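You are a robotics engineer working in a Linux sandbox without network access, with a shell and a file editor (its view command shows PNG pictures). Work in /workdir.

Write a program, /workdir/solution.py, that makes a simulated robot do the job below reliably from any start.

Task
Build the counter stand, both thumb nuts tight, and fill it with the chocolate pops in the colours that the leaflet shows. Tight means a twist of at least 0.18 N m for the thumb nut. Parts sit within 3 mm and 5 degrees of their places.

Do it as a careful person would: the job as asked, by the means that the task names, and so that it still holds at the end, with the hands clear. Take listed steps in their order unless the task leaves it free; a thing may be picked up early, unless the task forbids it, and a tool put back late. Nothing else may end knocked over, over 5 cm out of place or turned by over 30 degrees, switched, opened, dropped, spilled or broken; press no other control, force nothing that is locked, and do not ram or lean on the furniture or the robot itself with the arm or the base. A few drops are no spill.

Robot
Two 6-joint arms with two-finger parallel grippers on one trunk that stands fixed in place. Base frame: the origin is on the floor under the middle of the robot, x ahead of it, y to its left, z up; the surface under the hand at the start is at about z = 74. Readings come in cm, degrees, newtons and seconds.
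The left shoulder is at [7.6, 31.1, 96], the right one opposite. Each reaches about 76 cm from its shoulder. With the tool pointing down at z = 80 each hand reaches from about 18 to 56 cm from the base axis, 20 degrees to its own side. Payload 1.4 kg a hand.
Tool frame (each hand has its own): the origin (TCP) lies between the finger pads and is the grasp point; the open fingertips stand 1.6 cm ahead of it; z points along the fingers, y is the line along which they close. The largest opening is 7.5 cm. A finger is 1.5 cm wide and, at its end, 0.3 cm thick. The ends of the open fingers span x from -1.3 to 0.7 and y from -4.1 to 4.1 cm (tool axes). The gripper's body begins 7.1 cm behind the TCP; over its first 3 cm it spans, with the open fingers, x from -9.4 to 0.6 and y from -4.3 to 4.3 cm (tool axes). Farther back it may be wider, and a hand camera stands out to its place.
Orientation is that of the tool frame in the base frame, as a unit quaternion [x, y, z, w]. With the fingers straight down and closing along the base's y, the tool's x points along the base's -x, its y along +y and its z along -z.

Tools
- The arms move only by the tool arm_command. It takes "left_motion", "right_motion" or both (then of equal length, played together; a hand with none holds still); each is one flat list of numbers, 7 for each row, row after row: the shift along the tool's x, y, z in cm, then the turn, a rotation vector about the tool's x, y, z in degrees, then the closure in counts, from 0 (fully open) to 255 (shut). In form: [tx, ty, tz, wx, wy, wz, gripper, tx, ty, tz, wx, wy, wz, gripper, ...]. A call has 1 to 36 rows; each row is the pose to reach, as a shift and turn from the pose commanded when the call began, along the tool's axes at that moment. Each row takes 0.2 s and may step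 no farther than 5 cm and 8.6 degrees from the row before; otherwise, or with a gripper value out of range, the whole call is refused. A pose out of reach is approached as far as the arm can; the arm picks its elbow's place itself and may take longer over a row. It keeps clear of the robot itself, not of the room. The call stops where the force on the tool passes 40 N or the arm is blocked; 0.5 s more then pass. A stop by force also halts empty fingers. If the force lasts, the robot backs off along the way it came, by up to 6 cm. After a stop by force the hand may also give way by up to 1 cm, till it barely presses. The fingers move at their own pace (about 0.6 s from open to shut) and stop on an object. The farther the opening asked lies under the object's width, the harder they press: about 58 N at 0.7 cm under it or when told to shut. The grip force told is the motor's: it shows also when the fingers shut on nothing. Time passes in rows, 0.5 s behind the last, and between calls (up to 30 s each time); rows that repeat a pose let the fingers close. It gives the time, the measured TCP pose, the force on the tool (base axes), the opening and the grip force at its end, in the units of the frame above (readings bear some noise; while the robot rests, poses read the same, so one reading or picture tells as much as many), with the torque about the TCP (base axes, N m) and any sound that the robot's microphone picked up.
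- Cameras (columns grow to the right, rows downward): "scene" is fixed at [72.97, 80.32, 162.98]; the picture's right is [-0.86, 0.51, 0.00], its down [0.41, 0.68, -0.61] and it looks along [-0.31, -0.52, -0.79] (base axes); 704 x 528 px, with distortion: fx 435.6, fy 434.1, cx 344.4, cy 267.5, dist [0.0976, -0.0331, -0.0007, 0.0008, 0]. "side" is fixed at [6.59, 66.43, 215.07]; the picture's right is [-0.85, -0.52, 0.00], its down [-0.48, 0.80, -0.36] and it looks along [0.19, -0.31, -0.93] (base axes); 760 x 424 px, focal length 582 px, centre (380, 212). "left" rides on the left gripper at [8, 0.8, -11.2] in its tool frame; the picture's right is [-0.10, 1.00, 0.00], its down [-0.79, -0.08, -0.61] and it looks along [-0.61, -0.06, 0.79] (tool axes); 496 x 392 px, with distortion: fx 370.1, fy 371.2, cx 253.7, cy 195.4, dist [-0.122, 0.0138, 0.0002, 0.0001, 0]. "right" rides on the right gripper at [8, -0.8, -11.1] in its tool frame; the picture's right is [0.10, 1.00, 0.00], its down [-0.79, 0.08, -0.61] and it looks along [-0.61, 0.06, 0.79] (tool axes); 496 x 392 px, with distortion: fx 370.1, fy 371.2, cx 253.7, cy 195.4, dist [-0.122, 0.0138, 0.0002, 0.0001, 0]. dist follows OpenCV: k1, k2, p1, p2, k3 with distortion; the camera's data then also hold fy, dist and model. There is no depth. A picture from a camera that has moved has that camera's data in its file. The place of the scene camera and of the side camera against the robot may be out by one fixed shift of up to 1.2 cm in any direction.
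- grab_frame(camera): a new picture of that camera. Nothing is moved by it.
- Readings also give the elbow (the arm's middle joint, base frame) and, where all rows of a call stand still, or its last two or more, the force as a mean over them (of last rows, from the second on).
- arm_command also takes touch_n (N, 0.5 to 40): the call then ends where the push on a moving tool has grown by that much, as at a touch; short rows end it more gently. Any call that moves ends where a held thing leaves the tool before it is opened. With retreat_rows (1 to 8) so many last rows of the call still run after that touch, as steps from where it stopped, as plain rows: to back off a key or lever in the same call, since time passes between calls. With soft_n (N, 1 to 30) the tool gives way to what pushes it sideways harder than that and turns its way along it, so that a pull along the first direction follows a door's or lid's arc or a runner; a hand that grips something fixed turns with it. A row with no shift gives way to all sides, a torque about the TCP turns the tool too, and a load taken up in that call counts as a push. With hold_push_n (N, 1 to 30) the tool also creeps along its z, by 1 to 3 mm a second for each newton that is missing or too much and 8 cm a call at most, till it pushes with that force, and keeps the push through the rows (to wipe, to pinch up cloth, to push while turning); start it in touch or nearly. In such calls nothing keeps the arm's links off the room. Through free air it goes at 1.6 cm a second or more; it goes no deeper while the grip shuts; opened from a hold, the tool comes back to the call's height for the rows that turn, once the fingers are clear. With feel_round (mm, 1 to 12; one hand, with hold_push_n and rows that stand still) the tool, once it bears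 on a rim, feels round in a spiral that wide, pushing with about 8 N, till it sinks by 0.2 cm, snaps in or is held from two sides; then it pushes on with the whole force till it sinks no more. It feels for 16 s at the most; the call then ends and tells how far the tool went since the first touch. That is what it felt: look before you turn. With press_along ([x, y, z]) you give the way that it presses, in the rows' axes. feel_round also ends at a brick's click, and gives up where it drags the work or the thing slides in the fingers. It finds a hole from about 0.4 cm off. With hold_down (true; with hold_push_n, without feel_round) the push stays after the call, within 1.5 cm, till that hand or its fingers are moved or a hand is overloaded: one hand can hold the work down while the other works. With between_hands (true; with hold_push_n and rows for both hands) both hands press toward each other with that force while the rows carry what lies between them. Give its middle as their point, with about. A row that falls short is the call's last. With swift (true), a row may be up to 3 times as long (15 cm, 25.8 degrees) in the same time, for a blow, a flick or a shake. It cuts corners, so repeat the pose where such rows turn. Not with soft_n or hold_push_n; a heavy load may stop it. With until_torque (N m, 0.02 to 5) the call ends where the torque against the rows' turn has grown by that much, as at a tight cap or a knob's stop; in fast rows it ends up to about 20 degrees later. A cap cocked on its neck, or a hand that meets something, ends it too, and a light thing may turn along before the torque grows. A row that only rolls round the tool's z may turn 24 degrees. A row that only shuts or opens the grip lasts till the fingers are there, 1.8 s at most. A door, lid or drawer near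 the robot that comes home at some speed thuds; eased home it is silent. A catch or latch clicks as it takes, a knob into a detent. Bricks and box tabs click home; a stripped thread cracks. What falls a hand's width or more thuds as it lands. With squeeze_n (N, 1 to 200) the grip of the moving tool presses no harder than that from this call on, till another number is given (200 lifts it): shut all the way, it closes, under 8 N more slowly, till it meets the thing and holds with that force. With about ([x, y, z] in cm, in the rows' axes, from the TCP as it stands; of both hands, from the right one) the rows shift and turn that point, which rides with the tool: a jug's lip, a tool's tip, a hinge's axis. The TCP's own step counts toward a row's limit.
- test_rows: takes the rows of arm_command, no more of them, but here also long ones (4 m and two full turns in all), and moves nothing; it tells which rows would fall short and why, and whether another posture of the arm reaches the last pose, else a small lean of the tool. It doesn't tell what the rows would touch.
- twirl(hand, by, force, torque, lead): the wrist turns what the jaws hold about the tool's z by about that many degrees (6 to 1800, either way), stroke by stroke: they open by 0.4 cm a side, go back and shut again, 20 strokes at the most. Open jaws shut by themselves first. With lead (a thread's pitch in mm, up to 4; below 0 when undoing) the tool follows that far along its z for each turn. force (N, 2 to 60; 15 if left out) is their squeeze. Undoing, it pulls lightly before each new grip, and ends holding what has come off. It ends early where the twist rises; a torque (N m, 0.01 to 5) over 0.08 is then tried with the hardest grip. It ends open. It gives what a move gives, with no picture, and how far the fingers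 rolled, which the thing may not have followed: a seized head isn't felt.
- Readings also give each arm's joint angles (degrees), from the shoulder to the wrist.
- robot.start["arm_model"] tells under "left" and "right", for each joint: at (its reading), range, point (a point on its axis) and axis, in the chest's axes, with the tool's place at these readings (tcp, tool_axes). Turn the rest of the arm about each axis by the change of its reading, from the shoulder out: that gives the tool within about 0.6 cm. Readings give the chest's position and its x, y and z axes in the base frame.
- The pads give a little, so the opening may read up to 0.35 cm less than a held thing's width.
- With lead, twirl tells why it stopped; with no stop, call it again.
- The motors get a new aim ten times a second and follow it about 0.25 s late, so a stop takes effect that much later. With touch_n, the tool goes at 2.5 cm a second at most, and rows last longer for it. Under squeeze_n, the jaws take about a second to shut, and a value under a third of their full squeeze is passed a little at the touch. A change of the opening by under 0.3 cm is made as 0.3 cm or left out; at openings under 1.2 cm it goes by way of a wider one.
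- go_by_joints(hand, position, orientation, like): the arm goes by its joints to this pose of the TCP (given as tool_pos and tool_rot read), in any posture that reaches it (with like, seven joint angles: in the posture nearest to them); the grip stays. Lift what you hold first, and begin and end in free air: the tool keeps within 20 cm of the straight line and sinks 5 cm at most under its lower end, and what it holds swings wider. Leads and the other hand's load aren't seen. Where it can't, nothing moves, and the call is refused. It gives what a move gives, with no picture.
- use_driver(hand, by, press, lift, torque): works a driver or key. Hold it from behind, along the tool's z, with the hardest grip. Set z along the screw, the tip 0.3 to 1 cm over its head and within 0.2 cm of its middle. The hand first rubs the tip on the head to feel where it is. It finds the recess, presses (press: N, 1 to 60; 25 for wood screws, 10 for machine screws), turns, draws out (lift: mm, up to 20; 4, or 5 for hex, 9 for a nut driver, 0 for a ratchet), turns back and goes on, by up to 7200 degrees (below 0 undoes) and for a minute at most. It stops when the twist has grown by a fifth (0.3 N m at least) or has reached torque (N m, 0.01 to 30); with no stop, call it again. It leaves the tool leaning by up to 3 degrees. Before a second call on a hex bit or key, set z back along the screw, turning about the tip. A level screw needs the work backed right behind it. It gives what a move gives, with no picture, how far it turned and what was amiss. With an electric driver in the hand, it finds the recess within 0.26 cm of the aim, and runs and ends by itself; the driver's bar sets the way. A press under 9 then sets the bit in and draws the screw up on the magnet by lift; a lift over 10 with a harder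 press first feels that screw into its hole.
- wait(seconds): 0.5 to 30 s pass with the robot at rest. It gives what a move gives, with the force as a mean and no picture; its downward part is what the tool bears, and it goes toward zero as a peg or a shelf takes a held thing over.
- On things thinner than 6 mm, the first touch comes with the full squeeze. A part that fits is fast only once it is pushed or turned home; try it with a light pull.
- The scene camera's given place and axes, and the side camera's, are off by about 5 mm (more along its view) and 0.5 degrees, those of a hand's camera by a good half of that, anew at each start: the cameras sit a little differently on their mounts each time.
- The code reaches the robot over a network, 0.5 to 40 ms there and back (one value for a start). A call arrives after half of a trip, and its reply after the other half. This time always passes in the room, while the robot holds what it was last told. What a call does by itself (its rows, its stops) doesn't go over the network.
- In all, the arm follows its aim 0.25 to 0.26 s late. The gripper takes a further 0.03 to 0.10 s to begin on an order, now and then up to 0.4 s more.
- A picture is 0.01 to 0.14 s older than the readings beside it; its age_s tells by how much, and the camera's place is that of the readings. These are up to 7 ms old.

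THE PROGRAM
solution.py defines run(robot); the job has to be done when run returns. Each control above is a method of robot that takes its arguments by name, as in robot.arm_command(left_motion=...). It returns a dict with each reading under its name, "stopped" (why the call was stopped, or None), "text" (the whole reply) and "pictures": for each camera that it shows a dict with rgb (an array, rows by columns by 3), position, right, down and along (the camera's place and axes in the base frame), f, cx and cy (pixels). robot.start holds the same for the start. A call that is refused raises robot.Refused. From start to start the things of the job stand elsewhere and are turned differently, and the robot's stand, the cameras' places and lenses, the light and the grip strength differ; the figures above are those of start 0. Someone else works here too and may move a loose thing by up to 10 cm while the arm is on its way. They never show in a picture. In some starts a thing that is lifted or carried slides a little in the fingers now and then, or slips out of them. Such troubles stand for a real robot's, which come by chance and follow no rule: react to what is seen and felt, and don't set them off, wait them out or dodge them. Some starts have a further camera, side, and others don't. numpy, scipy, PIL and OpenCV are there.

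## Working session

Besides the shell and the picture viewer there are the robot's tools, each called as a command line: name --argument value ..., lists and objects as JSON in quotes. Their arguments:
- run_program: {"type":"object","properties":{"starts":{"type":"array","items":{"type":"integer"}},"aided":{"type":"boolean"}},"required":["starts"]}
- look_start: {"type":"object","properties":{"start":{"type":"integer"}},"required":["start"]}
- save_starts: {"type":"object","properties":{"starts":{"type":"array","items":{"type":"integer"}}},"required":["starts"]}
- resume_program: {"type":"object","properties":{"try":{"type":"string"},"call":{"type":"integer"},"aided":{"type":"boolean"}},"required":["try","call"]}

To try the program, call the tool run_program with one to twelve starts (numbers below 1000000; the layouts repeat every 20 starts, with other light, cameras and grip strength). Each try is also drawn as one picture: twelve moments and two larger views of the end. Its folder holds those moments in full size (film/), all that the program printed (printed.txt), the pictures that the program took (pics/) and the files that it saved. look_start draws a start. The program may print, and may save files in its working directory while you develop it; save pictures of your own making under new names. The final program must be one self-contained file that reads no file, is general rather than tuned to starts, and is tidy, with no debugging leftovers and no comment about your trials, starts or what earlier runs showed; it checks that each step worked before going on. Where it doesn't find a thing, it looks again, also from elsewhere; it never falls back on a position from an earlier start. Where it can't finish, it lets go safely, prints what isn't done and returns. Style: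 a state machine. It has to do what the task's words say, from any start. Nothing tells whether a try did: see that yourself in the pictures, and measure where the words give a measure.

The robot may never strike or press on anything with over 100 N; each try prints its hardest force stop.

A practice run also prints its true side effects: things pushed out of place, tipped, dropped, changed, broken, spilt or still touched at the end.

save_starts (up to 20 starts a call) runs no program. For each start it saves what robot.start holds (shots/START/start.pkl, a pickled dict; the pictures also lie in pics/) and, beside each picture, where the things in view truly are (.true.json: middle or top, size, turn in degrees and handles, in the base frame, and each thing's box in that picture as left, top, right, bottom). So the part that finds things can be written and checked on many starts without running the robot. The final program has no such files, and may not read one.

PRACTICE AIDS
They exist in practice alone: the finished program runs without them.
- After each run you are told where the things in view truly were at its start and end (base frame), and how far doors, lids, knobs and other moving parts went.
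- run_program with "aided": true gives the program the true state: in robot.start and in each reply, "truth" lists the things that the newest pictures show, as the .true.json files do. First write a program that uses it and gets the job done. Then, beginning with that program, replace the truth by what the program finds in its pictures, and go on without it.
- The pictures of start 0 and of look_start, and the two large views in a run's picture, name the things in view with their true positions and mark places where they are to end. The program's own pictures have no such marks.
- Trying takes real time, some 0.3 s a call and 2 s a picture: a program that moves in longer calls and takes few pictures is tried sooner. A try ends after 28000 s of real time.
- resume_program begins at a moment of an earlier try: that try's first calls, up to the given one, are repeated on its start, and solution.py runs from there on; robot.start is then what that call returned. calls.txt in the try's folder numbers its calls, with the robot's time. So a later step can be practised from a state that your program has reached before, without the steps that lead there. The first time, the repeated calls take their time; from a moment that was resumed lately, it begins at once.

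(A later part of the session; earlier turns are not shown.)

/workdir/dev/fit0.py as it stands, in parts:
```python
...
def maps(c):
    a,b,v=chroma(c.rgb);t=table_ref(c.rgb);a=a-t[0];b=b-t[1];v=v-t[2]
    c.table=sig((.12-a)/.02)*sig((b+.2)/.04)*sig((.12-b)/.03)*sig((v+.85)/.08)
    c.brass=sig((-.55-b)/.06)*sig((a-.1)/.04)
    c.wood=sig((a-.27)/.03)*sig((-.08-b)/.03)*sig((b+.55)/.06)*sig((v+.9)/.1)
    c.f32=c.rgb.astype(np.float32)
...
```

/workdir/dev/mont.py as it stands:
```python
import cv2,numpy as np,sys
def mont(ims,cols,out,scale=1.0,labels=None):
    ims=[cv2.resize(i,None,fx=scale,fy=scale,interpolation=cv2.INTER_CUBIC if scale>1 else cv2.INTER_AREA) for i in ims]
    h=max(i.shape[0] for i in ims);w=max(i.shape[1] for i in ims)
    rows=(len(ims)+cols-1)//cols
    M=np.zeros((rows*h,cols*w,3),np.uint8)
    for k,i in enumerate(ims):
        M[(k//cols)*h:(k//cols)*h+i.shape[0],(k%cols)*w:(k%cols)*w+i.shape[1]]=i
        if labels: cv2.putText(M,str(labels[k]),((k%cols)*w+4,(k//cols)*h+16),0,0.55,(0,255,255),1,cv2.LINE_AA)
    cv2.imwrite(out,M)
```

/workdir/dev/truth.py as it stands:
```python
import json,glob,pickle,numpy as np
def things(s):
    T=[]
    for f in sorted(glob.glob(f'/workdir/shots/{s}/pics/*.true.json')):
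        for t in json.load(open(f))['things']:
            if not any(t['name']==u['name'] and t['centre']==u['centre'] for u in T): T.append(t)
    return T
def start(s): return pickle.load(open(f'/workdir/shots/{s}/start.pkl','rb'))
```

View /workdir/v/a.png

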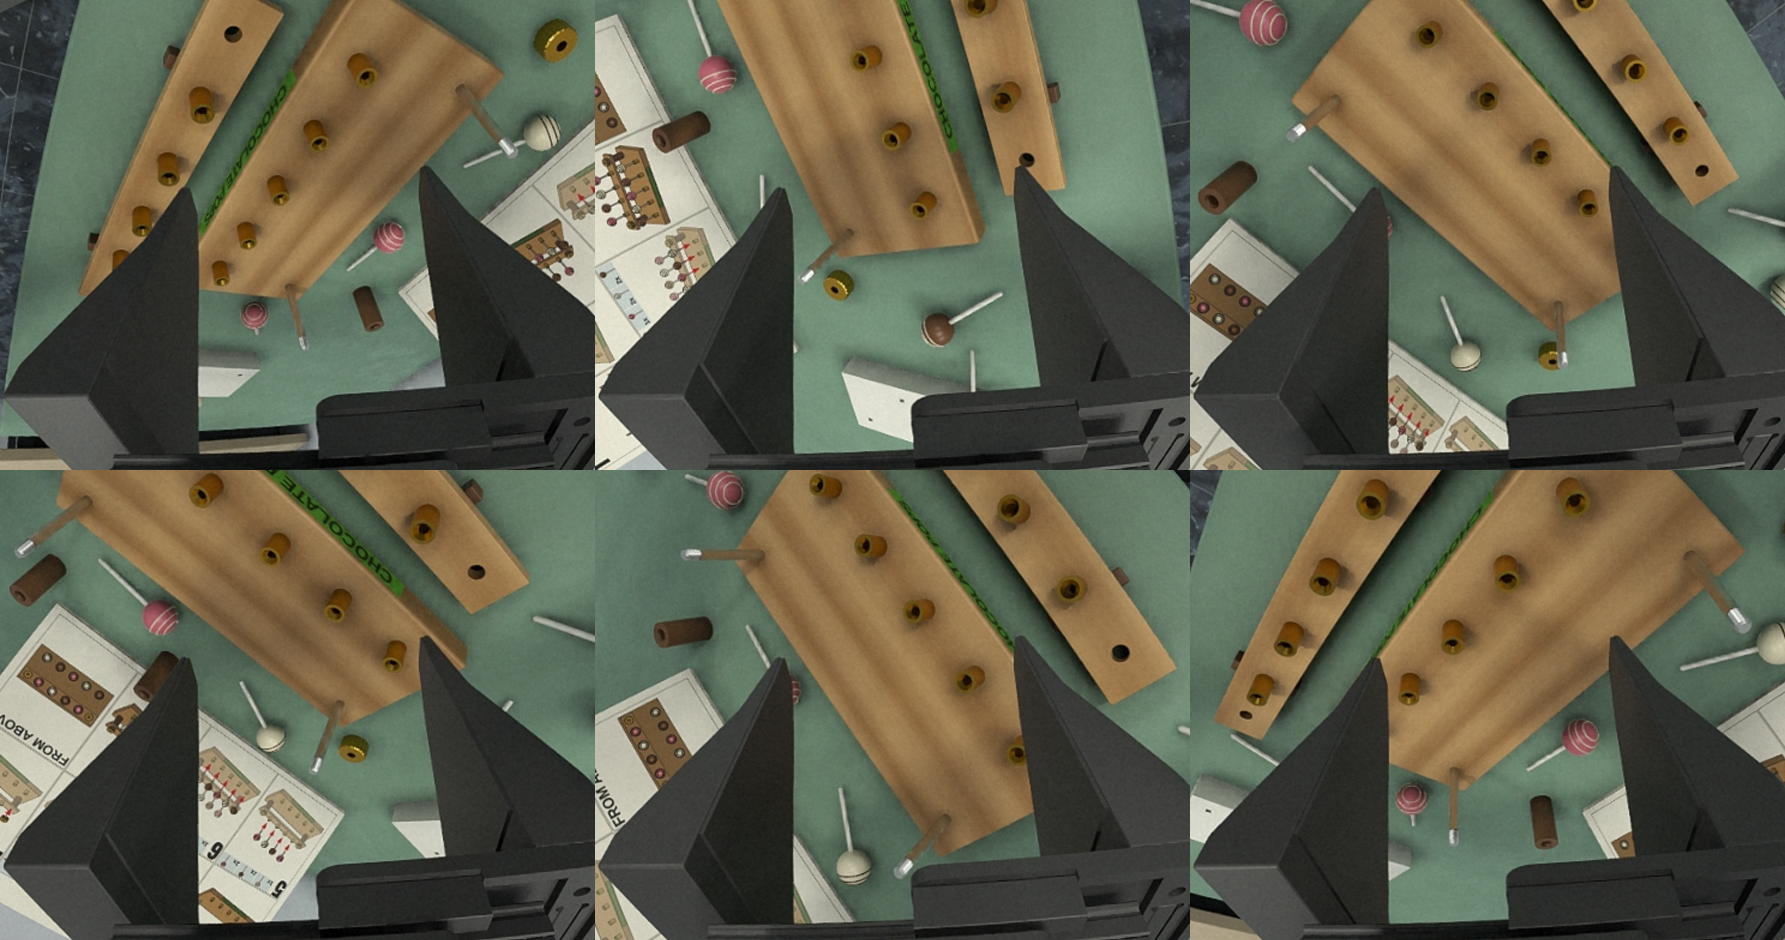

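```bash
mkdir -p /workdir/src; cd /workdir/src; cat > p1.py <<'E'
"""Builds the chocolate pop stand and fills it as its leaflet shows.

Lengths are in cm and angles in degrees. A pose is a 4 x 4 matrix in the robot's base frame; a
twist is a rotation vector followed by a shift. The job itself is the state machine in class Job.
"""
from collections import namedtuple
from functools import cached_property, lru_cache

import cv2
import numpy as np
from scipy import ndimage
from scipy.spatial.transform import Rotation

TABLE = 74.0
HANDS = ('left', 'right')
OTHER = {'left': 'right', 'right': 'left'}
EX, EY, EZ = np.eye(3)
RNG = np.random.default_rng(0)


class Setback(Exception):
    """A step did not work out; the state machine looks again and tries anew."""


# ------------------------------------------------------------------------------------ geometry

def norm(v):
    return np.linalg.norm(v, axis=-1)


def unit(v):
    v = np.asarray(v, float)
    return v / (norm(v)[..., None] + 1e-12)


def vec(*columns):
    return np.stack(np.broadcast_arrays(*columns), -1).astype(float)


def grid(*axes):
    return np.stack(np.meshgrid(*axes, indexing='ij'), -1).reshape(-1, len(axes)).astype(float)


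def heading(angle):
    return vec(np.cos(np.radians(angle)), np.sin(np.radians(angle)), 0)


def bearing(v):
    return np.degrees(np.arctan2(v[..., 1], v[..., 0]))


def angle_between(a, b):
    return np.degrees(np.arccos(np.clip((unit(a) * unit(b)).sum(-1), -1, 1)))


def rot(v):
    v = np.asarray(v, float)
    return Rotation.from_rotvec(v.reshape(-1, 3), degrees=True).as_matrix().reshape(v.shape + (3,))


def rotvec(R):
    return Rotation.from_matrix(R.reshape(-1, 3, 3)).as_rotvec(degrees=True).reshape(R.shape[:-1])


def pose(R=np.eye(3), p=(0, 0, 0)):
    R, p = np.asarray(R, float), np.asarray(p, float)
    T = np.zeros(np.broadcast_shapes(R.shape[:-2], p.shape[:-1]) + (4, 4))
    T[..., :3, :3], T[..., :3, 3], T[..., 3, 3] = R, p, 1
    return T


def flat(x, y, yaw=0.0, z=TABLE):
    return pose(rot(vec(0, 0, yaw)), vec(x, y, z))


def along(p, z, x=(0.6, 0.64, 0.48)):
    """The pose at p with the given z axis and its x axis as near to x as can be."""
    z = unit(z)
    y = unit(np.cross(z, x))
    return pose(np.stack(np.broadcast_arrays(np.cross(y, z), y, z), -1), p)


def inv(T):
    R = np.swapaxes(T[..., :3, :3], -1, -2)
    return pose(R, -(R @ T[..., :3, 3:])[..., 0])


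def apply(T, points):
    """Points (n x 3) given in the frame of each pose of T, in the outer frame."""
    points = np.asarray(points, float)
    if points.ndim == 1:
        return T[..., :3, :3] @ points + T[..., :3, 3]
    return points @ np.swapaxes(T[..., :3, :3], -1, -2) + T[..., None, :3, 3]


def shifted(T, shift):
    return pose(T[..., :3, :3], T[..., :3, 3] + shift)


def twisted(T, twist):
    return pose(rot(twist[..., :3]) @ T[..., :3, :3], T[..., :3, 3] + twist[..., 3:])


def twist_to(A, B):
    """The twist, in base axes, that takes pose A to pose B."""
    turn = rotvec(B[..., :3, :3] @ np.swapaxes(A[..., :3, :3], -1, -2))
    return np.concatenate([turn, B[..., :3, 3] - A[..., :3, 3]], -1)


def turned(T, turn, pivot):
    """T turned by a rotation vector about a point."""
    R = rot(turn)
    return pose(R @ T[..., :3, :3], (R @ (T[..., :3, 3] - pivot)[..., None])[..., 0] + pivot)


def spread(*sigmas):
    return np.diag(np.square(np.hstack(sigmas)))


# ---------------------------------------------------------------------------------- kinematics

SIDE = {'left': 1, 'right': -1}
JOINT_AXES = np.array([EZ, EY, EY, EY, EZ, EX])
LINKS = np.array([[0, 0, 0], [2, 0, 0], [0, 0, 26.4], [24.5, 0, 6], [7.4, 0, 0], [0, 0, 0]])
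FLANGE_TO_TOOL = pose([[0, 0, 1], [0, 1, 0], [-1, 0, 0]], [16.63, 0, -4.4])
JOINT_LOW = np.array([-110, -88, -76, -88, -88, -118.0])
JOINT_HIGH = np.array([110, 118, 85, 88, 88, 118.0])


def shoulder(hand):
    return np.array([6.0, 30.0 * SIDE[hand], 96.0])


def camera_mount(hand):
    side = SIDE[hand]
    return along([8.04, 0.8 * side, -11.15], [-0.609, -0.06 * side, 0.791], [-0.0985 * side, 0.995, 0])


def joint_frames(hand, q):
    frames = [pose(p=shoulder(hand))]
    for i in range(6):
        frames.append(frames[-1] @ pose(rot(q[..., i, None] * JOINT_AXES[i]), LINKS[i]))
    return frames[1:]


def forward(hand, q):
    return joint_frames(hand, q)[-1] @ FLANGE_TO_TOOL


def inverse(hand, T):
    """Joint angles for tool poses, elbow up, and by how much the arm could stretch farther."""
    x, y, z = (T[..., :3, i] for i in range(3))
    wrist = T[..., :3, 3] - 4.4 * x - 16.63 * z - shoulder(hand)
    swing = bearing(wrist)
    out, side = heading(swing), heading(swing + 90)
    pitch = np.arctan2(-z[..., 2], (z * out).sum(-1))
    normal = out * np.sin(pitch)[..., None] + EZ * np.cos(pitch)[..., None]
    roll = np.arctan2((y * normal).sum(-1), -(x * normal).sum(-1))
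    yaw = np.arcsin(np.clip((z * side).sum(-1), -1, 1))
    r = norm(wrist[..., :2]) - 2 - 7.4 * np.cos(pitch)
    h = wrist[..., 2] + 7.4 * np.sin(pitch)
    upper, fore = 26.4, np.hypot(24.5, 6)
    bend = np.arccos(np.clip((r * r + h * h - upper ** 2 - fore ** 2) / (2 * upper * fore), -1, 1))
    lift = np.arctan2(r, h) - np.arctan2(fore * np.sin(bend), upper + fore * np.cos(bend))
    elbow = bend - np.arctan2(24.5, 6)
    nod = (pitch - lift - elbow + np.pi) % (2 * np.pi) - np.pi
    q = np.degrees(vec(np.radians(swing), lift, elbow, nod, yaw, roll))
    return q, upper + fore - np.hypot(r, h)


def leeway(q, stretch):
    """How far a posture is from its limits, in degrees; 1 cm of stretch counts as 10."""
    joints = np.minimum(q - JOINT_LOW, JOINT_HIGH - q)[..., [0, 1, 3, 4, 5]].min(-1)
    return np.minimum(np.minimum(joints, JOINT_HIGH[2] - q[..., 2]), 10 * stretch)


class Calibration:
    """Where the hands and their cameras truly are, learnt from their views of the stand's base.

    The 25 numbers of an arm: joint zeroes, sag of four joints per cm of lever, twist of the arm's
    mount, shift of the tool, twist of the camera on the tool.
    """
    MEAN = np.hstack([np.zeros(6), [0.008, 0.002, 0.04, 0.017], np.zeros(15)])
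    SIGMA = np.hstack([[0.2] * 3, [2.5] * 3, [0.008, 0.006, 0.015, 0.015], [0.47] * 3, [0.63] * 3,
                       [0.15] * 3, [0.22] * 3, [0.22] * 3])
    SCATTER = spread([0.08] * 3, [0.05] * 3)
    Sight = namedtuple('Sight', 'hand q camera weight place')

    def __init__(self):
        self.errors = {hand: self.MEAN.copy() for hand in HANDS}
        self.doubt = {hand: spread(self.SIGMA) for hand in HANDS}
        self.finger_sights = {hand: [] for hand in HANDS}
        self.sights, self.places = [], []

    @property
    def stand(self):
        return flat(*self.places[-1])

    @staticmethod
    def joint_error(hand, q, e):
        frames = joint_frames(hand, q)
        weight = apply(frames[5], [6, 0, 0])
        levers = vec(0, *[np.cross(weight - frames[j][..., :3, 3], frames[j][..., :3, :3] @ JOINT_AXES[j])[..., 2]
                          for j in range(1, 5)], 0)
        return e[..., :6] + levers * vec(0, *np.moveaxis(e[..., 6:10], -1, 0), 0)

    @staticmethod
    def mount(hand, e):
        return twisted(pose(p=shoulder(hand)), e[..., 10:16]) @ pose(p=-shoulder(hand))

    def tool(self, hand, q, e=None):
        e = self.errors[hand] if e is None else e
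        return self.mount(hand, e) @ forward(hand, q + self.joint_error(hand, q, e)) @ pose(p=e[..., 16:19])

    def lens(self, hand, e=None):
        """The camera's pose in the tool's frame."""
        return twisted(camera_mount(hand), (self.errors[hand] if e is None else e)[..., 19:25])

    def camera(self, hand, q, e=None):
        return self.tool(hand, q, e) @ self.lens(hand, e)

    def joints(self, hand, T):
        """The joint readings at which the tool truly has the poses T, and their leeway."""
        e = self.errors[hand]
        q, stretch = inverse(hand, inv(self.mount(hand, e)) @ T @ pose(p=-e[16:19]))
        q = q - self.joint_error(hand, q - e[:6], e)
        return q, leeway(q, stretch)

    def camera_doubt(self, hand, q):
        """Covariance of the twist by which the camera may be off against the stand."""
        e = self.errors[hand]
        J = twist_to(self.camera(hand, q), self.camera(hand, q, e + 1e-3 * np.eye(25))).T / 1e-3
        return J @ self.doubt[hand] @ J.T + self.SCATTER

    def add_sight(self, hand, q, camera, weight):
        """Takes in a measured camera pose with its information matrix."""
        weight = weight @ np.linalg.inv(np.eye(6) + self.SCATTER @ weight)
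        self.sights.append(self.Sight(hand, q, inv(self.stand) @ camera, weight, len(self.places) - 1))
        self.solve()

    def solve(self):
        size = 50 + 3 * len(self.places)
        for _ in range(3):
            H, g = np.eye(size) / 20.0 ** 2, np.zeros(size)
            for k, hand in enumerate(HANDS):
                own, e = np.arange(25) + 25 * k, self.errors[hand]
                H[own, own] += 1 / self.SIGMA ** 2
                g[own] += (self.MEAN - e) / self.SIGMA ** 2
                for twist, weight in self.finger_sights[hand]:
                    H[np.ix_(own[19:], own[19:])] += weight
                    g[own[19:]] += weight @ (twist - e[19:])
                sights = [s for s in self.sights if s.hand == hand]
                if not sights:
                    continue
                q, relative = np.array([s.q for s in sights]), np.array([s.camera for s in sights])
                places = np.array([self.places[s.place] for s in sights])
                model, seen = self.camera(hand, q), flat(*places.T) @ relative
                by_error = twist_to(model[:, None], self.camera(hand, q[:, None], e + 1e-3 * np.eye(25)))
                nudged = flat(*np.moveaxis(places[:, None] + 1e-3 * np.eye(3), -1, 0)) @ relative[:, None]
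                slopes = np.concatenate([by_error, twist_to(nudged, seen[:, None])], 1) / 1e-3
                for s, J, miss in zip(sights, slopes, twist_to(model, seen)):
                    W = s.weight / (1 + (miss @ s.weight @ miss / 25 if len(sights) > 4 else 0))
                    at = np.hstack([own, 50 + 3 * s.place + np.arange(3)])
                    H[np.ix_(at, at)] += J @ W @ J.T
                    g[at] += J @ W @ miss
            step = np.linalg.solve(H, g)
            self.places = list(np.array(self.places) + step[50:].reshape(-1, 3))
            for k, hand in enumerate(HANDS):
                self.errors[hand] = self.errors[hand] + step[25 * k:25 * k + 25]
        for k, hand in enumerate(HANDS):
            own = slice(25 * k, 25 * k + 25)
            self.doubt[hand] = np.linalg.inv(H[own, own])

E
cat > p2.py <<'E'

# -------------------------------------------------------------------------------------- shapes

# A convex piece of a thing: the hull of its corners, grown by a radius; the colour of the piece;
# the colour against which its outline counts (None: any other); the spacing of outline samples.
Piece = namedtuple('Piece', 'corners radius colour ground spacing')


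def box_corners(half_x, half_y, low, high, inset=0.0):
    return grid([inset - half_x, half_x - inset], [inset - half_y, half_y - inset], [low + inset, high - inset])


def tube_corners(x, y, radius, low, high):
    rim = heading(np.arange(0, 360, 15)) * radius * 1.005
    return np.vstack([rim + [x, y, low], rim + [x, y, high]])


# The stand's frame: origin on the table under its middle, x from the front sockets to the rods.
BASE_TOP, SOCKET, ROD_TOP = 2.1, 1.8, 9.4
PILLAR_HEIGHT, NUT_HEIGHT, SHELF_THICK = 5.0, 1.6, 1.0
SHELF_TOP = BASE_TOP + PILLAR_HEIGHT + SHELF_THICK
ROW_X, ROD_Y = 4.2, 12.5
BASE_ROW, SHELF_ROW = 5.4 * np.arange(2, -3, -1), 5.4 * np.arange(1.5, -2, -1)
BALL, STICK, STICK_RADIUS = 1.5, 7.4, 0.22

BASE_SHAPE = [Piece(box_corners(7, 15, 0, BASE_TOP, 0.12), 0.12, 'wood', 'table', 0.5)] + [
    Piece(tube_corners(-ROW_X, y, 0.7, BASE_TOP, BASE_TOP + SOCKET), 0, 'brass', 'plain', 0.3) for y in BASE_ROW]
SHELF_SHAPE = [Piece(box_corners(2, 14.8, -SHELF_THICK / 2, SHELF_THICK / 2, 0.1), 0.1, 'wood', 'table', 0.5)] + [
    Piece(tube_corners(0, y, 0.7, SHELF_THICK / 2, SHELF_THICK / 2 + SOCKET), 0, 'brass', 'plain', 0.3)
    for y in SHELF_ROW]
PILLAR_SHAPE = [Piece(tube_corners(0, 0, 1.2, -PILLAR_HEIGHT / 2, PILLAR_HEIGHT / 2), 0, 'brown', None, 0.25)]
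NUT_SHAPE = [Piece(tube_corners(0, 0, 1.4, -NUT_HEIGHT / 2, NUT_HEIGHT / 2), 0, 'metal', None, 0.2)]


def pop_shape(flavour):
    """A pop's frame has its origin in the ball and z pointing from the stick's tip to the ball."""
    return [Piece(np.zeros((1, 3)), BALL, flavour, None, 0.2),
            Piece(vec(0, 0, [-BALL - 0.5, STICK_RADIUS - STICK]), STICK_RADIUS, 'pale', None, 0.2)]


def finger_corners(side, gap):
    """A finger as two convex pieces, in the tool's frame."""
    cuts = [(1.6, -0.55, 0.3), (-3.0, -4.1, 1.5), (-5.4, -10.3, 2.4), (-7.1, -10.3, 2.4)]
    rings = [grid([back, 0.7], [side * gap / 2, side * (gap / 2 + thick)], [z]) for z, back, thick in cuts]
    return [np.vstack(rings[:2]), np.vstack(rings[1:])]


def outline(piece, T, eye):
    """Points on the outline of a piece as seen from the eye, and the outward normals there."""
    corners = apply(T, piece.corners)
    view = along(eye, corners.mean(0) - eye)
    local = apply(inv(view), corners)
    if len(corners) == 1:
        count = int(2 * np.pi * piece.radius / piece.spacing)
        lean = min(piece.radius / local[0, 2], 0.9)
        normals = (heading(np.arange(count) * 360 / count) * np.sqrt(1 - lean ** 2) - lean * EZ) @ view[:3, :3].T
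        return corners + piece.radius * normals, normals
    seen = 100 * local[:, :2] / np.maximum(local[:, 2:], 1)
    a = corners[cv2.convexHull(seen.astype(np.float32), returnPoints=False)[:, 0]]
    b = np.roll(a, -1, 0)
    counts = np.maximum(norm(b - a) // piece.spacing, 1).astype(int)
    side = np.repeat(np.arange(len(a)), counts)
    share = (np.arange(len(side)) - np.repeat(np.cumsum(counts) - counts, counts) + 0.5) / counts[side]
    normals = unit(np.cross(b - eye, a - eye))[side]
    return a[side] + (b - a)[side] * share[:, None] + piece.radius * normals, normals


# ------------------------------------------------------------------------------------ pictures

def above(x, limit, width):
    return 0.5 + 0.5 * np.tanh((x - limit) / (2 * width))


def below(x, limit, width):
    return above(-x, -limit, width)


# How much a pixel looks like each material, from its redness, blueness and brightness: the logs
# of red over green, of blue over green and of the mean, each less that of the green table.
COLOURS = {
    'table': lambda r, b, v: below(r, .12, .02) * above(b, -.2, .04) * below(b, .12, .03) * above(v, -.85, .08),
    'wood': lambda r, b, v: above(r, .27, .03) * below(b, -.08, .03) * above(b, -.55, .06) * above(v, -.9, .1),
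    'brass': lambda r, b, v: below(b, -.55, .06) * above(r, .1, .04),
    'metal': lambda r, b, v: below(b, -.3, .06) * above(r, .1, .04) * above(-b, r - .05, .05),
    'brown': lambda r, b, v: above(r, .32, .03) * below(b, .08, .03) * above(b, -.45, .05) * below(v, -.1, .08),
    'milk': lambda r, b, v: above(r, .3, .03) * below(b, .08, .03) * above(b, -.45, .05),
    'ruby': lambda r, b, v: above(r, .33, .03) * above(b, .06, .02),
    'white': lambda r, b, v: above(r, .14, .02) * below(r, .36, .03) * above(b, -.17, .03) * above(v, -.45, .1),
    'pale': lambda r, b, v: above(r, .11, .02) * below(r, .33, .03) * above(b, -.08, .03) * above(v, -.35, .1),
    'dark': lambda r, b, v: above(r, .08, .03) * below(r, .33, .03) * above(b, -.08, .03) * below(v, -.35, .08),
}
COLOURS['plain'] = lambda *c: COLOURS['wood'](*c) + COLOURS['table'](*c)


def tones(rgb, blur=0.7):
    logs = np.log(cv2.GaussianBlur(rgb.astype(np.float32), (0, 0), blur) + 6)
    return np.dstack([logs[..., 0] - logs[..., 1], logs[..., 2] - logs[..., 1], logs.mean(-1)])


def sample(image, uv, outside=0):
    """The image at the given pixel places, of any shape."""
    places = np.asarray(uv, np.float32).reshape(-1, 2)
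    padded = np.resize(places, (len(places) // 1024 + 1, 1024, 2))
    values = cv2.remap(image, padded, None, cv2.INTER_LINEAR, borderValue=outside)
    return values.reshape((-1,) + image.shape[2:])[:len(places)].reshape(uv.shape[:-1] + image.shape[2:])


class Lens:
    """The optics of a hand camera and the table's colour as it shows it."""

    def __init__(self, data):
        self.focal = np.array([data['f'], data.get('fy', data['f'])])
        self.centre = np.array([data['cx'], data['cy']])
        self.distortion = np.array(data.get('dist', np.zeros(5)), float)
        self.size = np.array(data['rgb'].shape[1::-1])
        self.table_tones = []

    def project(self, local):
        n = np.clip(local[..., :2] / np.maximum(local[..., 2:], 0.5), -1.3, 1.3)
        x, y, r = n[..., 0], n[..., 1], (n * n).sum(-1)
        k1, k2, p1, p2, k3 = self.distortion
        skew = vec(2 * p1 * x * y + p2 * (r + 2 * x * x), p1 * (r + 2 * y * y) + 2 * p2 * x * y)
        return (n * (1 + r * (k1 + r * (k2 + r * k3)))[..., None] + skew) * self.focal + self.centre

    def rays(self, uv):
        n = (np.asarray(uv, float) - self.centre) / self.focal
        for _ in range(6):
            n = n + (uv - self.project(vec(n[..., 0], n[..., 1], 1))) / self.focal
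        return unit(vec(n[..., 0], n[..., 1], 1))

    def learn_table(self, rgb):
        red, blue, value = np.moveaxis(tones(rgb, 1.5)[::3, ::3], -1, 0)
        green = (red < -0.08) & (red > -0.6) & (blue > -0.45) & (blue < 0.15) & (value > 4.1)
        if green.mean() > 0.08 and len(self.table_tones) < 15:
            self.table_tones.append([np.median(c[green]) for c in (red, blue, value)])

    @property
    def table(self):
        return np.median(self.table_tones or [[-0.2, -0.1, 4.8]], 0).astype(np.float32)


@lru_cache(maxsize=32)
def open_view(lens, hand, gap):
    """The pixels that a hand's own gripper leaves free."""
    free = np.ones(lens.size[::-1], np.uint8)
    rail = grid([-9.4, 0.6], [-4.5, 4.5], [-10.1, -6.9])
    for corners in finger_corners(1, gap) + finger_corners(-1, gap) + [rail]:
        uv = lens.project(apply(inv(camera_mount(hand)), corners))
        cv2.fillConvexPoly(free, cv2.convexHull(uv.astype(np.int32)), 0)
    return cv2.erode(free, np.ones((15, 15), np.uint8), borderValue=1).astype(np.float32)


class Picture:
    """A picture of a hand camera, with the camera's pose and the doubt about that pose."""

    def __init__(self, rgb, lens, hand, q, gap, camera, doubt):
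        self.rgb, self.lens, self.hand, self.q, self.gap = rgb, lens, hand, q, gap
        self.camera, self.doubt, self.maps = camera, doubt, {}
        self.free = open_view(lens, hand, round(gap, 1))
        self.blockers = np.zeros((0, 4))

    @property
    def eye(self):
        return self.camera[:3, 3]

    def colour(self, name):
        if name not in self.maps:
            if 'tones' not in self.maps:
                self.maps['tones'] = tones(self.rgb) - self.lens.table
            self.maps[name] = COLOURS[name](*np.moveaxis(self.maps['tones'], -1, 0)).astype(np.float32)
        return self.maps[name]

    def project(self, points):
        return self.lens.project((points - self.eye) @ self.camera[:3, :3])

    def rays(self, uv):
        return self.lens.rays(uv) @ self.camera[:3, :3].T

    def at_height(self, uv, z):
        rays = self.rays(uv)
        return self.eye + rays * ((z - self.eye[2]) / np.minimum(rays[..., 2], -1e-3))[..., None]

    def sees(self, points):
        """Which points lie in the picture, neither behind the own gripper nor behind the other arm."""
        ahead = (points - self.eye) @ self.camera[:3, 2] > 3
        return ahead & (sample(self.free, self.project(points)) > 0.9) & ~hidden(self.eye, points, self.blockers)


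def hidden(eye, points, spheres):
    """Which lines of sight from the eye to the points pass through one of the spheres."""
    ray = (points - eye)[..., None, :]
    centres = spheres[:, :3] - np.asarray(eye)[..., None, :]
    share = (centres * ray).sum(-1) / (ray * ray).sum(-1)
    return ((share > 0) & (share < 1) & (norm(centres - share[..., None] * ray) < spheres[:, 3])).any(-1)


# ----------------------------------------------------------------------------- outline fitting

Edges = namedtuple('Edges', 'points normals scale offset found piece')
Fit = namedtuple('Fit', 'pose doubt support')
EDGE_NOISE, EDGE_BIAS = 0.6, 0.4


def find_edges(picture, shape, T, reach, vote=False):
    """For each visible outline point of a shape, how many pixels outward its edge is seen.

    With vote, the points first agree on one shift of the whole outline.
    """
    steps = np.arange(-reach - 3, reach + 3.01, 0.5)
    inner = np.arange(6, len(steps) - 6)
    rows = []
    for index, piece in enumerate(shape):
        points, normals = outline(piece, T, picture.eye)
        shown = picture.sees(points)
        points, normals = points[shown], normals[shown]
        uv = picture.project(points)
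        ahead = (picture.project(points + 0.02 * normals) - uv) / 0.02
        line = uv[:, None] + unit(ahead)[:, None] * steps[:, None]
        inside = sample(picture.colour(piece.colour), line)
        ground = sample(picture.colour(piece.ground), line) if piece.ground else 1 - 0.8 * inside
        rgb = sample(picture.rgb, line).astype(float)
        match = (inside[:, inner - 3] + inside[:, inner - 4]) * (ground[:, inner + 3] + ground[:, inner + 4]) / 4
        contrast = norm(rgb[:, inner + 2] - rgb[:, inner - 2])
        rows.append((points, normals, ahead, rgb, match, contrast, np.full(len(points), index)))
    points, normals, ahead, rgb, match, contrast, piece = (np.concatenate(column) for column in zip(*rows))
    score = match * contrast / (contrast + 30)
    each, expected, width = np.arange(len(points)), np.zeros(len(points)), 2.0 * reach
    if vote and len(points):
        shifts = grid(*[np.arange(-reach, reach + 1)] * 2)
        offsets = shifts[norm(shifts) <= reach] @ unit(ahead).T
        votes = ndimage.maximum_filter1d(score, 5, axis=1)[each, np.rint(2 * (offsets + reach)).astype(int)]
        expected, width = offsets[np.argmax(votes.sum(1) * (1 - 0.2 * np.mean(offsets ** 2, 1) / reach ** 2))], 4.0
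    best = np.argmax(score * np.exp(-((steps[inner] - expected[:, None]) / width) ** 2), 1)
    window = rgb[each[:, None], inner[best, None] + np.arange(-4, 5)]
    step = window[:, 0] - window[:, -1]
    share = np.einsum('nkc,nc->nk', window[:, 1:-1] - window[:, -1:], step) / ((step ** 2).sum(1)[:, None] + 1e-6)
    offset = steps[inner[best]] + 0.5 * (np.clip(share, -0.2, 1.2).sum(1) - 3.5)
    found = (match[each, best] > 0.2) & (contrast[each, best] > 9)
    return Edges(points, normals, norm(ahead), offset, found, piece)


def edge_slopes(edges, origin):
    """Pixels by which each edge moves outward per unit of a twist of the thing about origin."""
    turn = np.radians(np.cross(edges.points - origin, edges.normals))
    return np.hstack([turn, edges.normals]) * edges.scale[:, None]


def edge_equations(edges, slopes, slack, tolerance, guess):
    """Normal equations for the first six unknowns; the others, with covariance slack, drop out."""
    J = np.hstack([slopes, edges.piece[:, None] == 0, edges.piece[:, None] > 0])
    prior = np.zeros((J.shape[1],) * 2)
    prior[6:-2, 6:-2], prior[-2:, -2:] = np.linalg.inv(slack), np.eye(2) / EDGE_BIAS ** 2
    rest, miss = np.zeros(J.shape[1] - 6), edges.offset - J[:, :6] @ guess
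    for soft in (2 * tolerance, tolerance, tolerance):
        weight = edges.found / (1 + ((miss - J[:, 6:] @ rest) / soft) ** 2) / EDGE_NOISE ** 2
        H, g = J.T @ (J * weight[:, None]) + prior, J.T @ (weight * edges.offset)
        rest = np.linalg.solve(H[6:, 6:], g[6:] - H[6:, :6] @ guess)
    gain = H[:6, 6:] @ np.linalg.inv(H[6:, 6:])
    agree = edges.found & (np.abs(miss - J[:, 6:] @ rest) < 1.2)
    return H[:6, :6] - gain @ H[6:, :6], g[:6] - gain @ g[6:], agree


def narrowing(reach):
    return [int(np.ceil(max(reach * share, 3))) for share in (1, 0.6, 0.3, 0.15, 0)]


def fit_thing(pictures, shape, T, doubt, reach=8):
    """The pose of a shape, near T with the covariance doubt, that best explains the pictures.

    The support holds, per picture and piece, the numbers of agreeing and of visible outline points.
    """
    start, prior = T, np.linalg.inv(doubt)
    for round_, pixels in enumerate(narrowing(reach)):
        found = [find_edges(p, shape, T, pixels, vote=round_ == 0) for p in pictures]
        slopes = [np.hstack([edge_slopes(e, T[:3, 3]), edge_slopes(e, p.eye)]) for e, p in zip(found, pictures)]
        step = np.zeros(6)
        for tolerance in (pixels, pixels / 2, pixels / 4):
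            parts = [edge_equations(e, J, p.doubt, tolerance, step) for e, J, p in zip(found, slopes, pictures)]
            H = prior + sum(part[0] for part in parts)
            step = np.linalg.solve(H, prior @ twist_to(T, start) + sum(part[1] for part in parts))
        T = twisted(T, step)
    support = [[np.bincount(e.piece, part[2], len(shape)), np.bincount(e.piece, minlength=len(shape))]
               for e, part in zip(found, parts)]
    return Fit(T, np.linalg.inv(H), np.array(support, float).transpose(0, 2, 1))


def fit_camera(picture, shape, T, reach):
    """Moves a picture's camera so that a shape at T fits it.

    Gives the pose that the edges alone ask for, its information matrix and the agreement of each edge.
    """
    start, prior = picture.camera, np.linalg.inv(picture.doubt)
    for round_, pixels in enumerate(narrowing(reach)):
        edges = find_edges(picture, shape, T, pixels, vote=round_ == 0)
        step = np.zeros(6)
        for tolerance in (pixels, pixels / 2, pixels / 4):
            H, g, agree = edge_equations(edges, -edge_slopes(edges, picture.eye), np.zeros((0, 0)), tolerance, step)
            step = np.linalg.solve(H + prior, g + prior @ twist_to(picture.camera, start))
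        last, picture.camera = picture.camera, twisted(picture.camera, step)
    picture.doubt = np.linalg.inv(H + prior)
    loose = np.linalg.inv(spread([3] * 3, [1.5] * 3))
    return twisted(last, np.linalg.solve(H + loose, g + loose @ step)), H, agree

E
cat > /workdir/dev/lib.py <<'E'
import glob,os,sys,pickle
os.environ['OMP_NUM_THREADS']=os.environ['OPENBLAS_NUM_THREADS']='1'
for _f in sorted(glob.glob('/workdir/src/p[0-9].py')): exec(compile(open(_f).read(),_f,'exec'))
from mont import mont
import truth
np.set_printoptions(precision=2,suppress=True,linewidth=200)
cv2.setNumThreads(1)
def bgr(p,Z=1,g=.8):
    im=cv2.cvtColor(np.clip((p.rgb/255.)**g*255,0,255).astype(np.uint8),cv2.COLOR_RGB2BGR)
    return cv2.resize(im,None,fx=Z,fy=Z,interpolation=cv2.INTER_CUBIC)
def dots(im,uv,col,Z=1,r=1):
    for u in np.reshape(uv,(-1,2)): cv2.circle(im,tuple(int(v) for v in ((u+.5)*Z-.5)*16),r*12,col,-1,cv2.LINE_AA,4)
def draw(im,p,shape,T,Z=1,col=(0,0,255)):
    for piece in shape:
        P,N=outline(piece,T,p.eye);s=p.sees(P);dots(im,p.project(P[s]),col,Z);dots(im,p.project(P[~s]),(255,0,255),Z)
def rd(r,h): return pose(Rotation.from_quat(r[h+'_tool_rot']).as_matrix(),r[h+'_tool_pos'])
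E
cd /workdir/dev; cat > t1.py <<'E'
from lib import *
import time
L=pickle.load(open('../runs/004_start15/log.pkl','rb'));last=L[0][2]
cal=Calibration();cal.places.append(np.array([44.5,10.5,1.]));lens={h:Lens(last['pictures'][h]) for h in HANDS};ims=[]
for h in HANDS: lens[h].learn_table(last['pictures'][h]['rgb'])
for n,k,r in L:
    if 'left_tool_pos' in r: last=r
    if n!='grab_frame': continue
    h=k['camera'];rgb=r['pictures'][h]['rgb'];lens[h].learn_table(rgb);q=inverse(h,rd(last,h))[0];t=time.time()
    p=Picture(rgb,lens[h],h,q,7.5,cal.camera(h,q),cal.camera_doubt(h,q));C0=p.camera
    sd=np.sqrt(np.diag(p.doubt));reach=min(45,4+3*(norm(sd[:3])*6.5+norm(sd[3:])*13))
    C,H,ag=fit_camera(p,BASE_SHAPE,cal.stand,reach);S=cal.stand;t1=time.time()
    cal.add_sight(h,q,C,H)
    print(h,'reach %.0f'%reach,ag.sum(),len(ag),twist_to(C0,p.camera),'%.2f %.2f'%(t1-t,time.time()-t1))
    im=bgr(p);draw(im,p,BASE_SHAPE,S);im[p.free<.5]//=2;ims.append(im)
print(cal.places,cal.errors)
mont(ims[:3]+ims[16:19],3,'../v/a.png',1.2)
E
python t1.py
```

```text
left reach 45 280 320 [ 0.08 -1.55  6.81 -0.32 -0.48 -0.05] 0.08 0.00
left reach 44 195 241 [-2.07  2.3  -1.53  0.68  1.97  0.39] 0.04 0.00
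left reach 23 246 300 [ 0.67 -0.01  0.08 -0.27 -0.13  0.33] 0.03 0.00
left reach 16 267 309 [ 0.23 -0.14  0.08  0.01  0.12 -0.16] 0.03 0.00
left reach 13 240 247 [-0.05  0.09 -0.1  -0.06  0.03  0.03] 0.03 0.00
left reach 16 228 290 [-0.22  0.27  0.11  0.09 -0.06  0.03] 0.03 0.01
left reach 13 317 319 [ 0.05  0.06  0.02 -0.01  0.05  0.02] 0.03 0.01
left reach 12 230 237 [ 0.04 -0.14 -0.03  0.08  0.12 -0.05] 0.03 0.01
left reach 13 222 283 [ 0.02  0.14  0.05 -0.04 -0.03  0.05] 0.03 0.01
left reach 12 273 290 [-0.05 -0.15 -0.21 -0.08 -0.06 -0.09] 0.03 0.01
left reach 15 262 288 [-0.16  0.08 -0.05  0.02  0.06 -0.03] 0.03 0.01
left reach 12 260 283 [-0.08  0.06 -0.11 -0.06 -0.08  0.03] 0.03 0.01
left reach 12 195 206 [ 0.11  0.02 -0.14 -0.11 -0.03 -0.03] 0.03 0.01
left reach 13 187 221 [ 0.11 -0.14 -0.06 -0.08  0.   -0.09] 0.03 0.01
left reach 13 218 257 [-0.21  0.13 -0.3   0.1   0.04 -0.07] 0.03 0.01
left reach 12 154 178 [-0.   -0.01  0.2   0.04  0.07 -0.04] 0.03 0.01
right reach 45 295 327 [-1.8   0.03 -0.8   0.57 -0.33  0.36] 0.06 0.01
right reach 30 281 308 [ 0.12  0.23 -0.03  0.15 -0.39  0.1 ] 0.04 0.01
right reach 17 316 321 [ 0.19 -0.19  0.21  0.1  -0.12 -0.17] 0.03 0.01
right reach 23 208 238 [ 0.05 -0.32  0.08 -0.33  0.01 -0.28] 0.03 0.01
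right reach 14 183 252 [-0.03 -0.16 -0.15  0.02 -0.04  0.17] 0.03 0.01
right reach 13 251 291 [ 0.1  -0.02  0.12  0.03  0.02  0.04] 0.03 0.01
right reach 12 193 221 [-0.09 -0.08 -0.18  0.05 -0.04 -0.04] 0.03 0.01
right reach 13 254 258 [-0.14 -0.04 -0.21 -0.01 -0.05 -0.01] 0.03 0.01
right reach 12 258 269 [ 0.03 -0.04  0.01 -0.01  0.03 -0.12] 0.03 0.01
right reach 13 293 330 [ 0.13 -0.19  0.04 -0.12  0.05 -0.11] 0.03 0.01
right reach 15 172 199 [-0.16  0.01  0.02 -0.07  0.16 -0.  ] 0.03 0.01
right reach 12 267 286 [ 0.04  0.01 -0.13 -0.06 -0.12 -0.02] 0.03 0.01
right reach 11 232 273 [-0.   -0.08  0.12  0.    0.04 -0.04] 0.03 0.01
right reach 12 275 311 [-0.13  0.1  -0.14  0.16 -0.   -0.06] 0.03 0.01
right reach 11 232 239 [-0.01  0.03  0.07 -0.04  0.12  0.02] 0.02 0.01
right reach 11 171 207 [-0.03  0.01  0.01 -0.07  0.05 -0.01] 0.03 0.01
[array([44.11,  9.63, -0.42])] {'left': array([-0.06, -0.02, -0.  , -1.63,  0.43, -5.78,  0.01,  0.  ,  0.05,  0.02,  0.07, -0.69, -0.31, -0.52,  0.21, -0.18, -0.03,  0.04, -0.03,  0.37, -0.2 , -0.06, -0.07,  0.09, -0.06]), 'right': array([ 0.01,  0.02,  0.2 ,  1.42, -0.93,  1.32,  0.  ,  0.01,  0.04,  0.02, -0.32, -0.69,  0.05,  0.52, -0.21, -0.15,  0.03,  0.08, -0.02, -0.07, -0.16, -0.03,  0.06,  0.16, -0.03])}
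```

View /workdir/v/a.png

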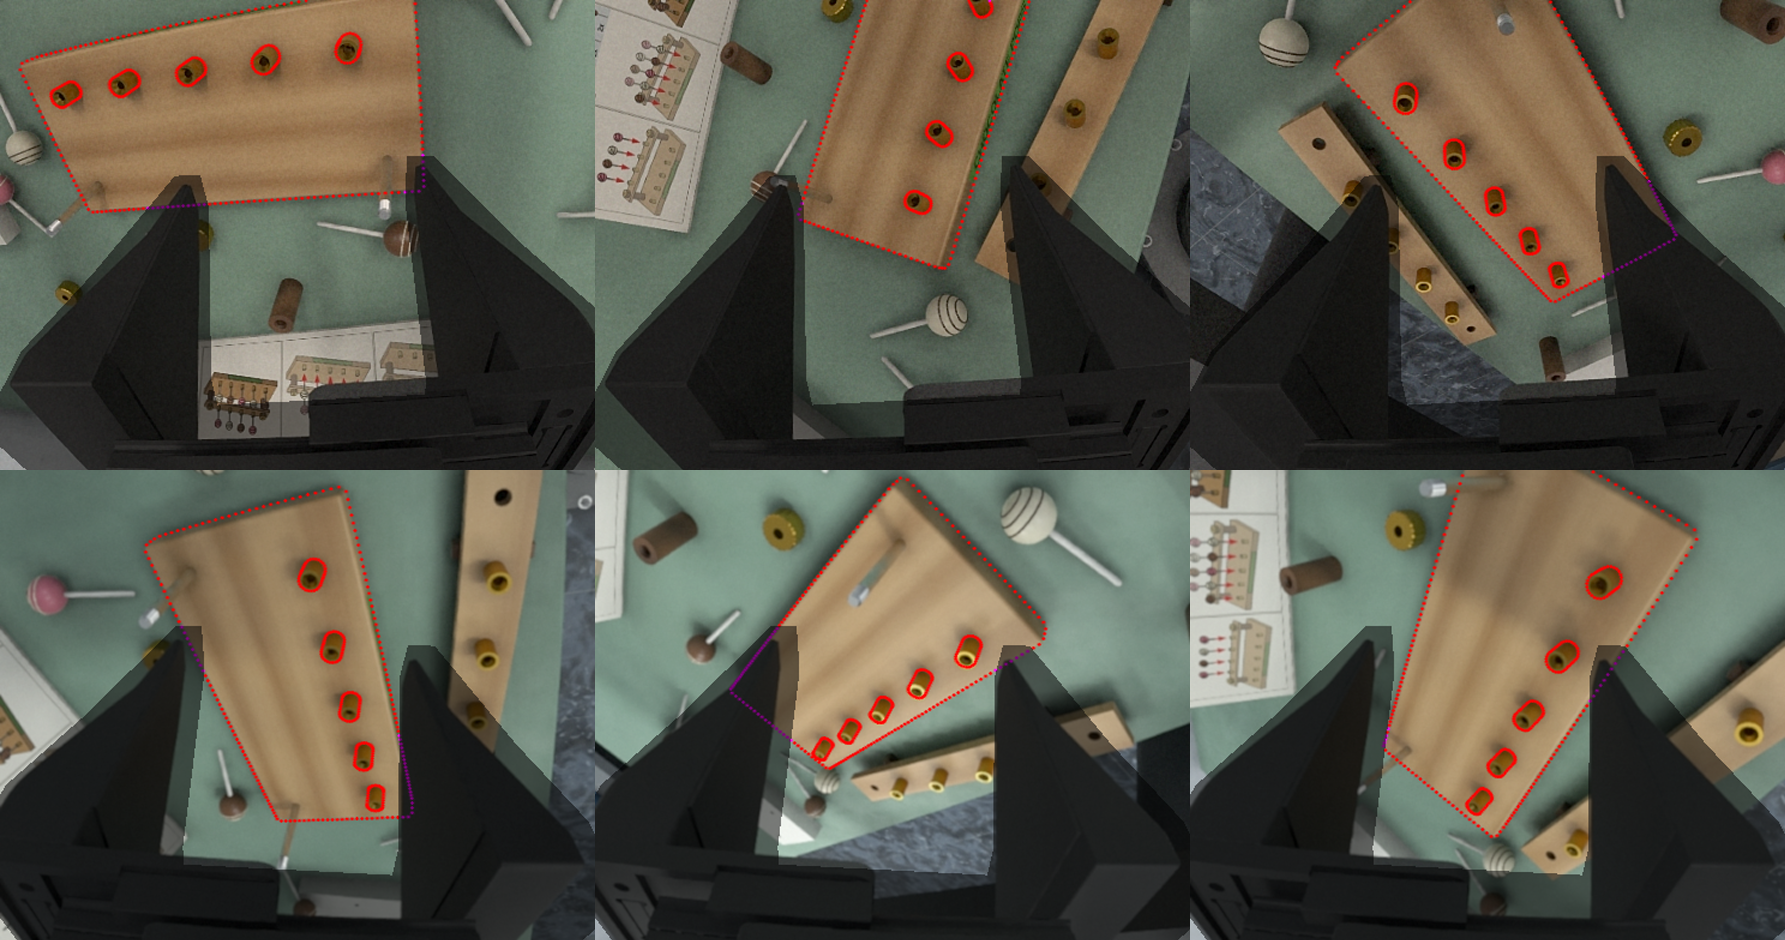

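```bash
cd /workdir/dev; cat > t2.py <<'E'
from lib import *
from scipy.optimize import least_squares
def shape(g,gap=7.5):
    z1,f1,b1,t1,f0,b0,t0=g
    return [Piece(np.vstack([grid([b1,f1],[s*gap/2,s*(gap/2+t1)],[z1]),grid([b0,f0],[s*gap/2,s*(gap/2+t0)],[-1.4])]),0,'dark',None,.1) for s in(1,-1)]
g=np.array([1.6,.7,-.55,.3,.7,-2.6,1.1]);P=[]
for s in range(20):
    r=truth.start(s)
    for h in HANDS:
        l=Lens(r['pictures'][h]);l.learn_table(r['pictures'][h]['rgb'])
        p=Picture(r['pictures'][h]['rgb'],l,h,None,7.5,camera_mount(h),spread([.22]*6));p.free=np.ones_like(p.free);P.append(p)
D=[];ims=[]
for p in P:
    C,H,ag=fit_camera(p,shape(g),np.eye(4),16);D.append(np.r_[twist_to(camera_mount(p.hand),p.camera),ag.mean()])
    if len(ims)<8:
        im=bgr(p,5,.6);e=find_edges(p,shape(g),np.eye(4),3);uv=p.project(e.points);n=unit(p.project(e.points+.02*e.normals)-uv)
        dots(im,uv,(0,0,255),5,2);dots(im,(uv+n*e.offset[:,None])[e.found],(0,255,255),5,2)
        ims.append(np.hstack([im[600:1150,600:950],im[600:1150,1600:1950]]))
D=np.array(D);print(D[::2].mean(0),D[1::2].mean(0),D.std(0),D[:,6].min(),np.sqrt(np.diag(p.doubt)))
mont(ims[:6],3,'../v/a.png',.9)
E
python t2.py
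```

```text
[ 0.02 -0.75 -0.01  0.25  0.    0.35  0.58] [ 0.02 -0.73 -0.06  0.21  0.11  0.31  0.58] [0.09 0.16 0.12 0.23 0.15 0.25 0.02] 0.524390243902439 [0.15 0.18 0.15 0.04 0.05 0.03]
```

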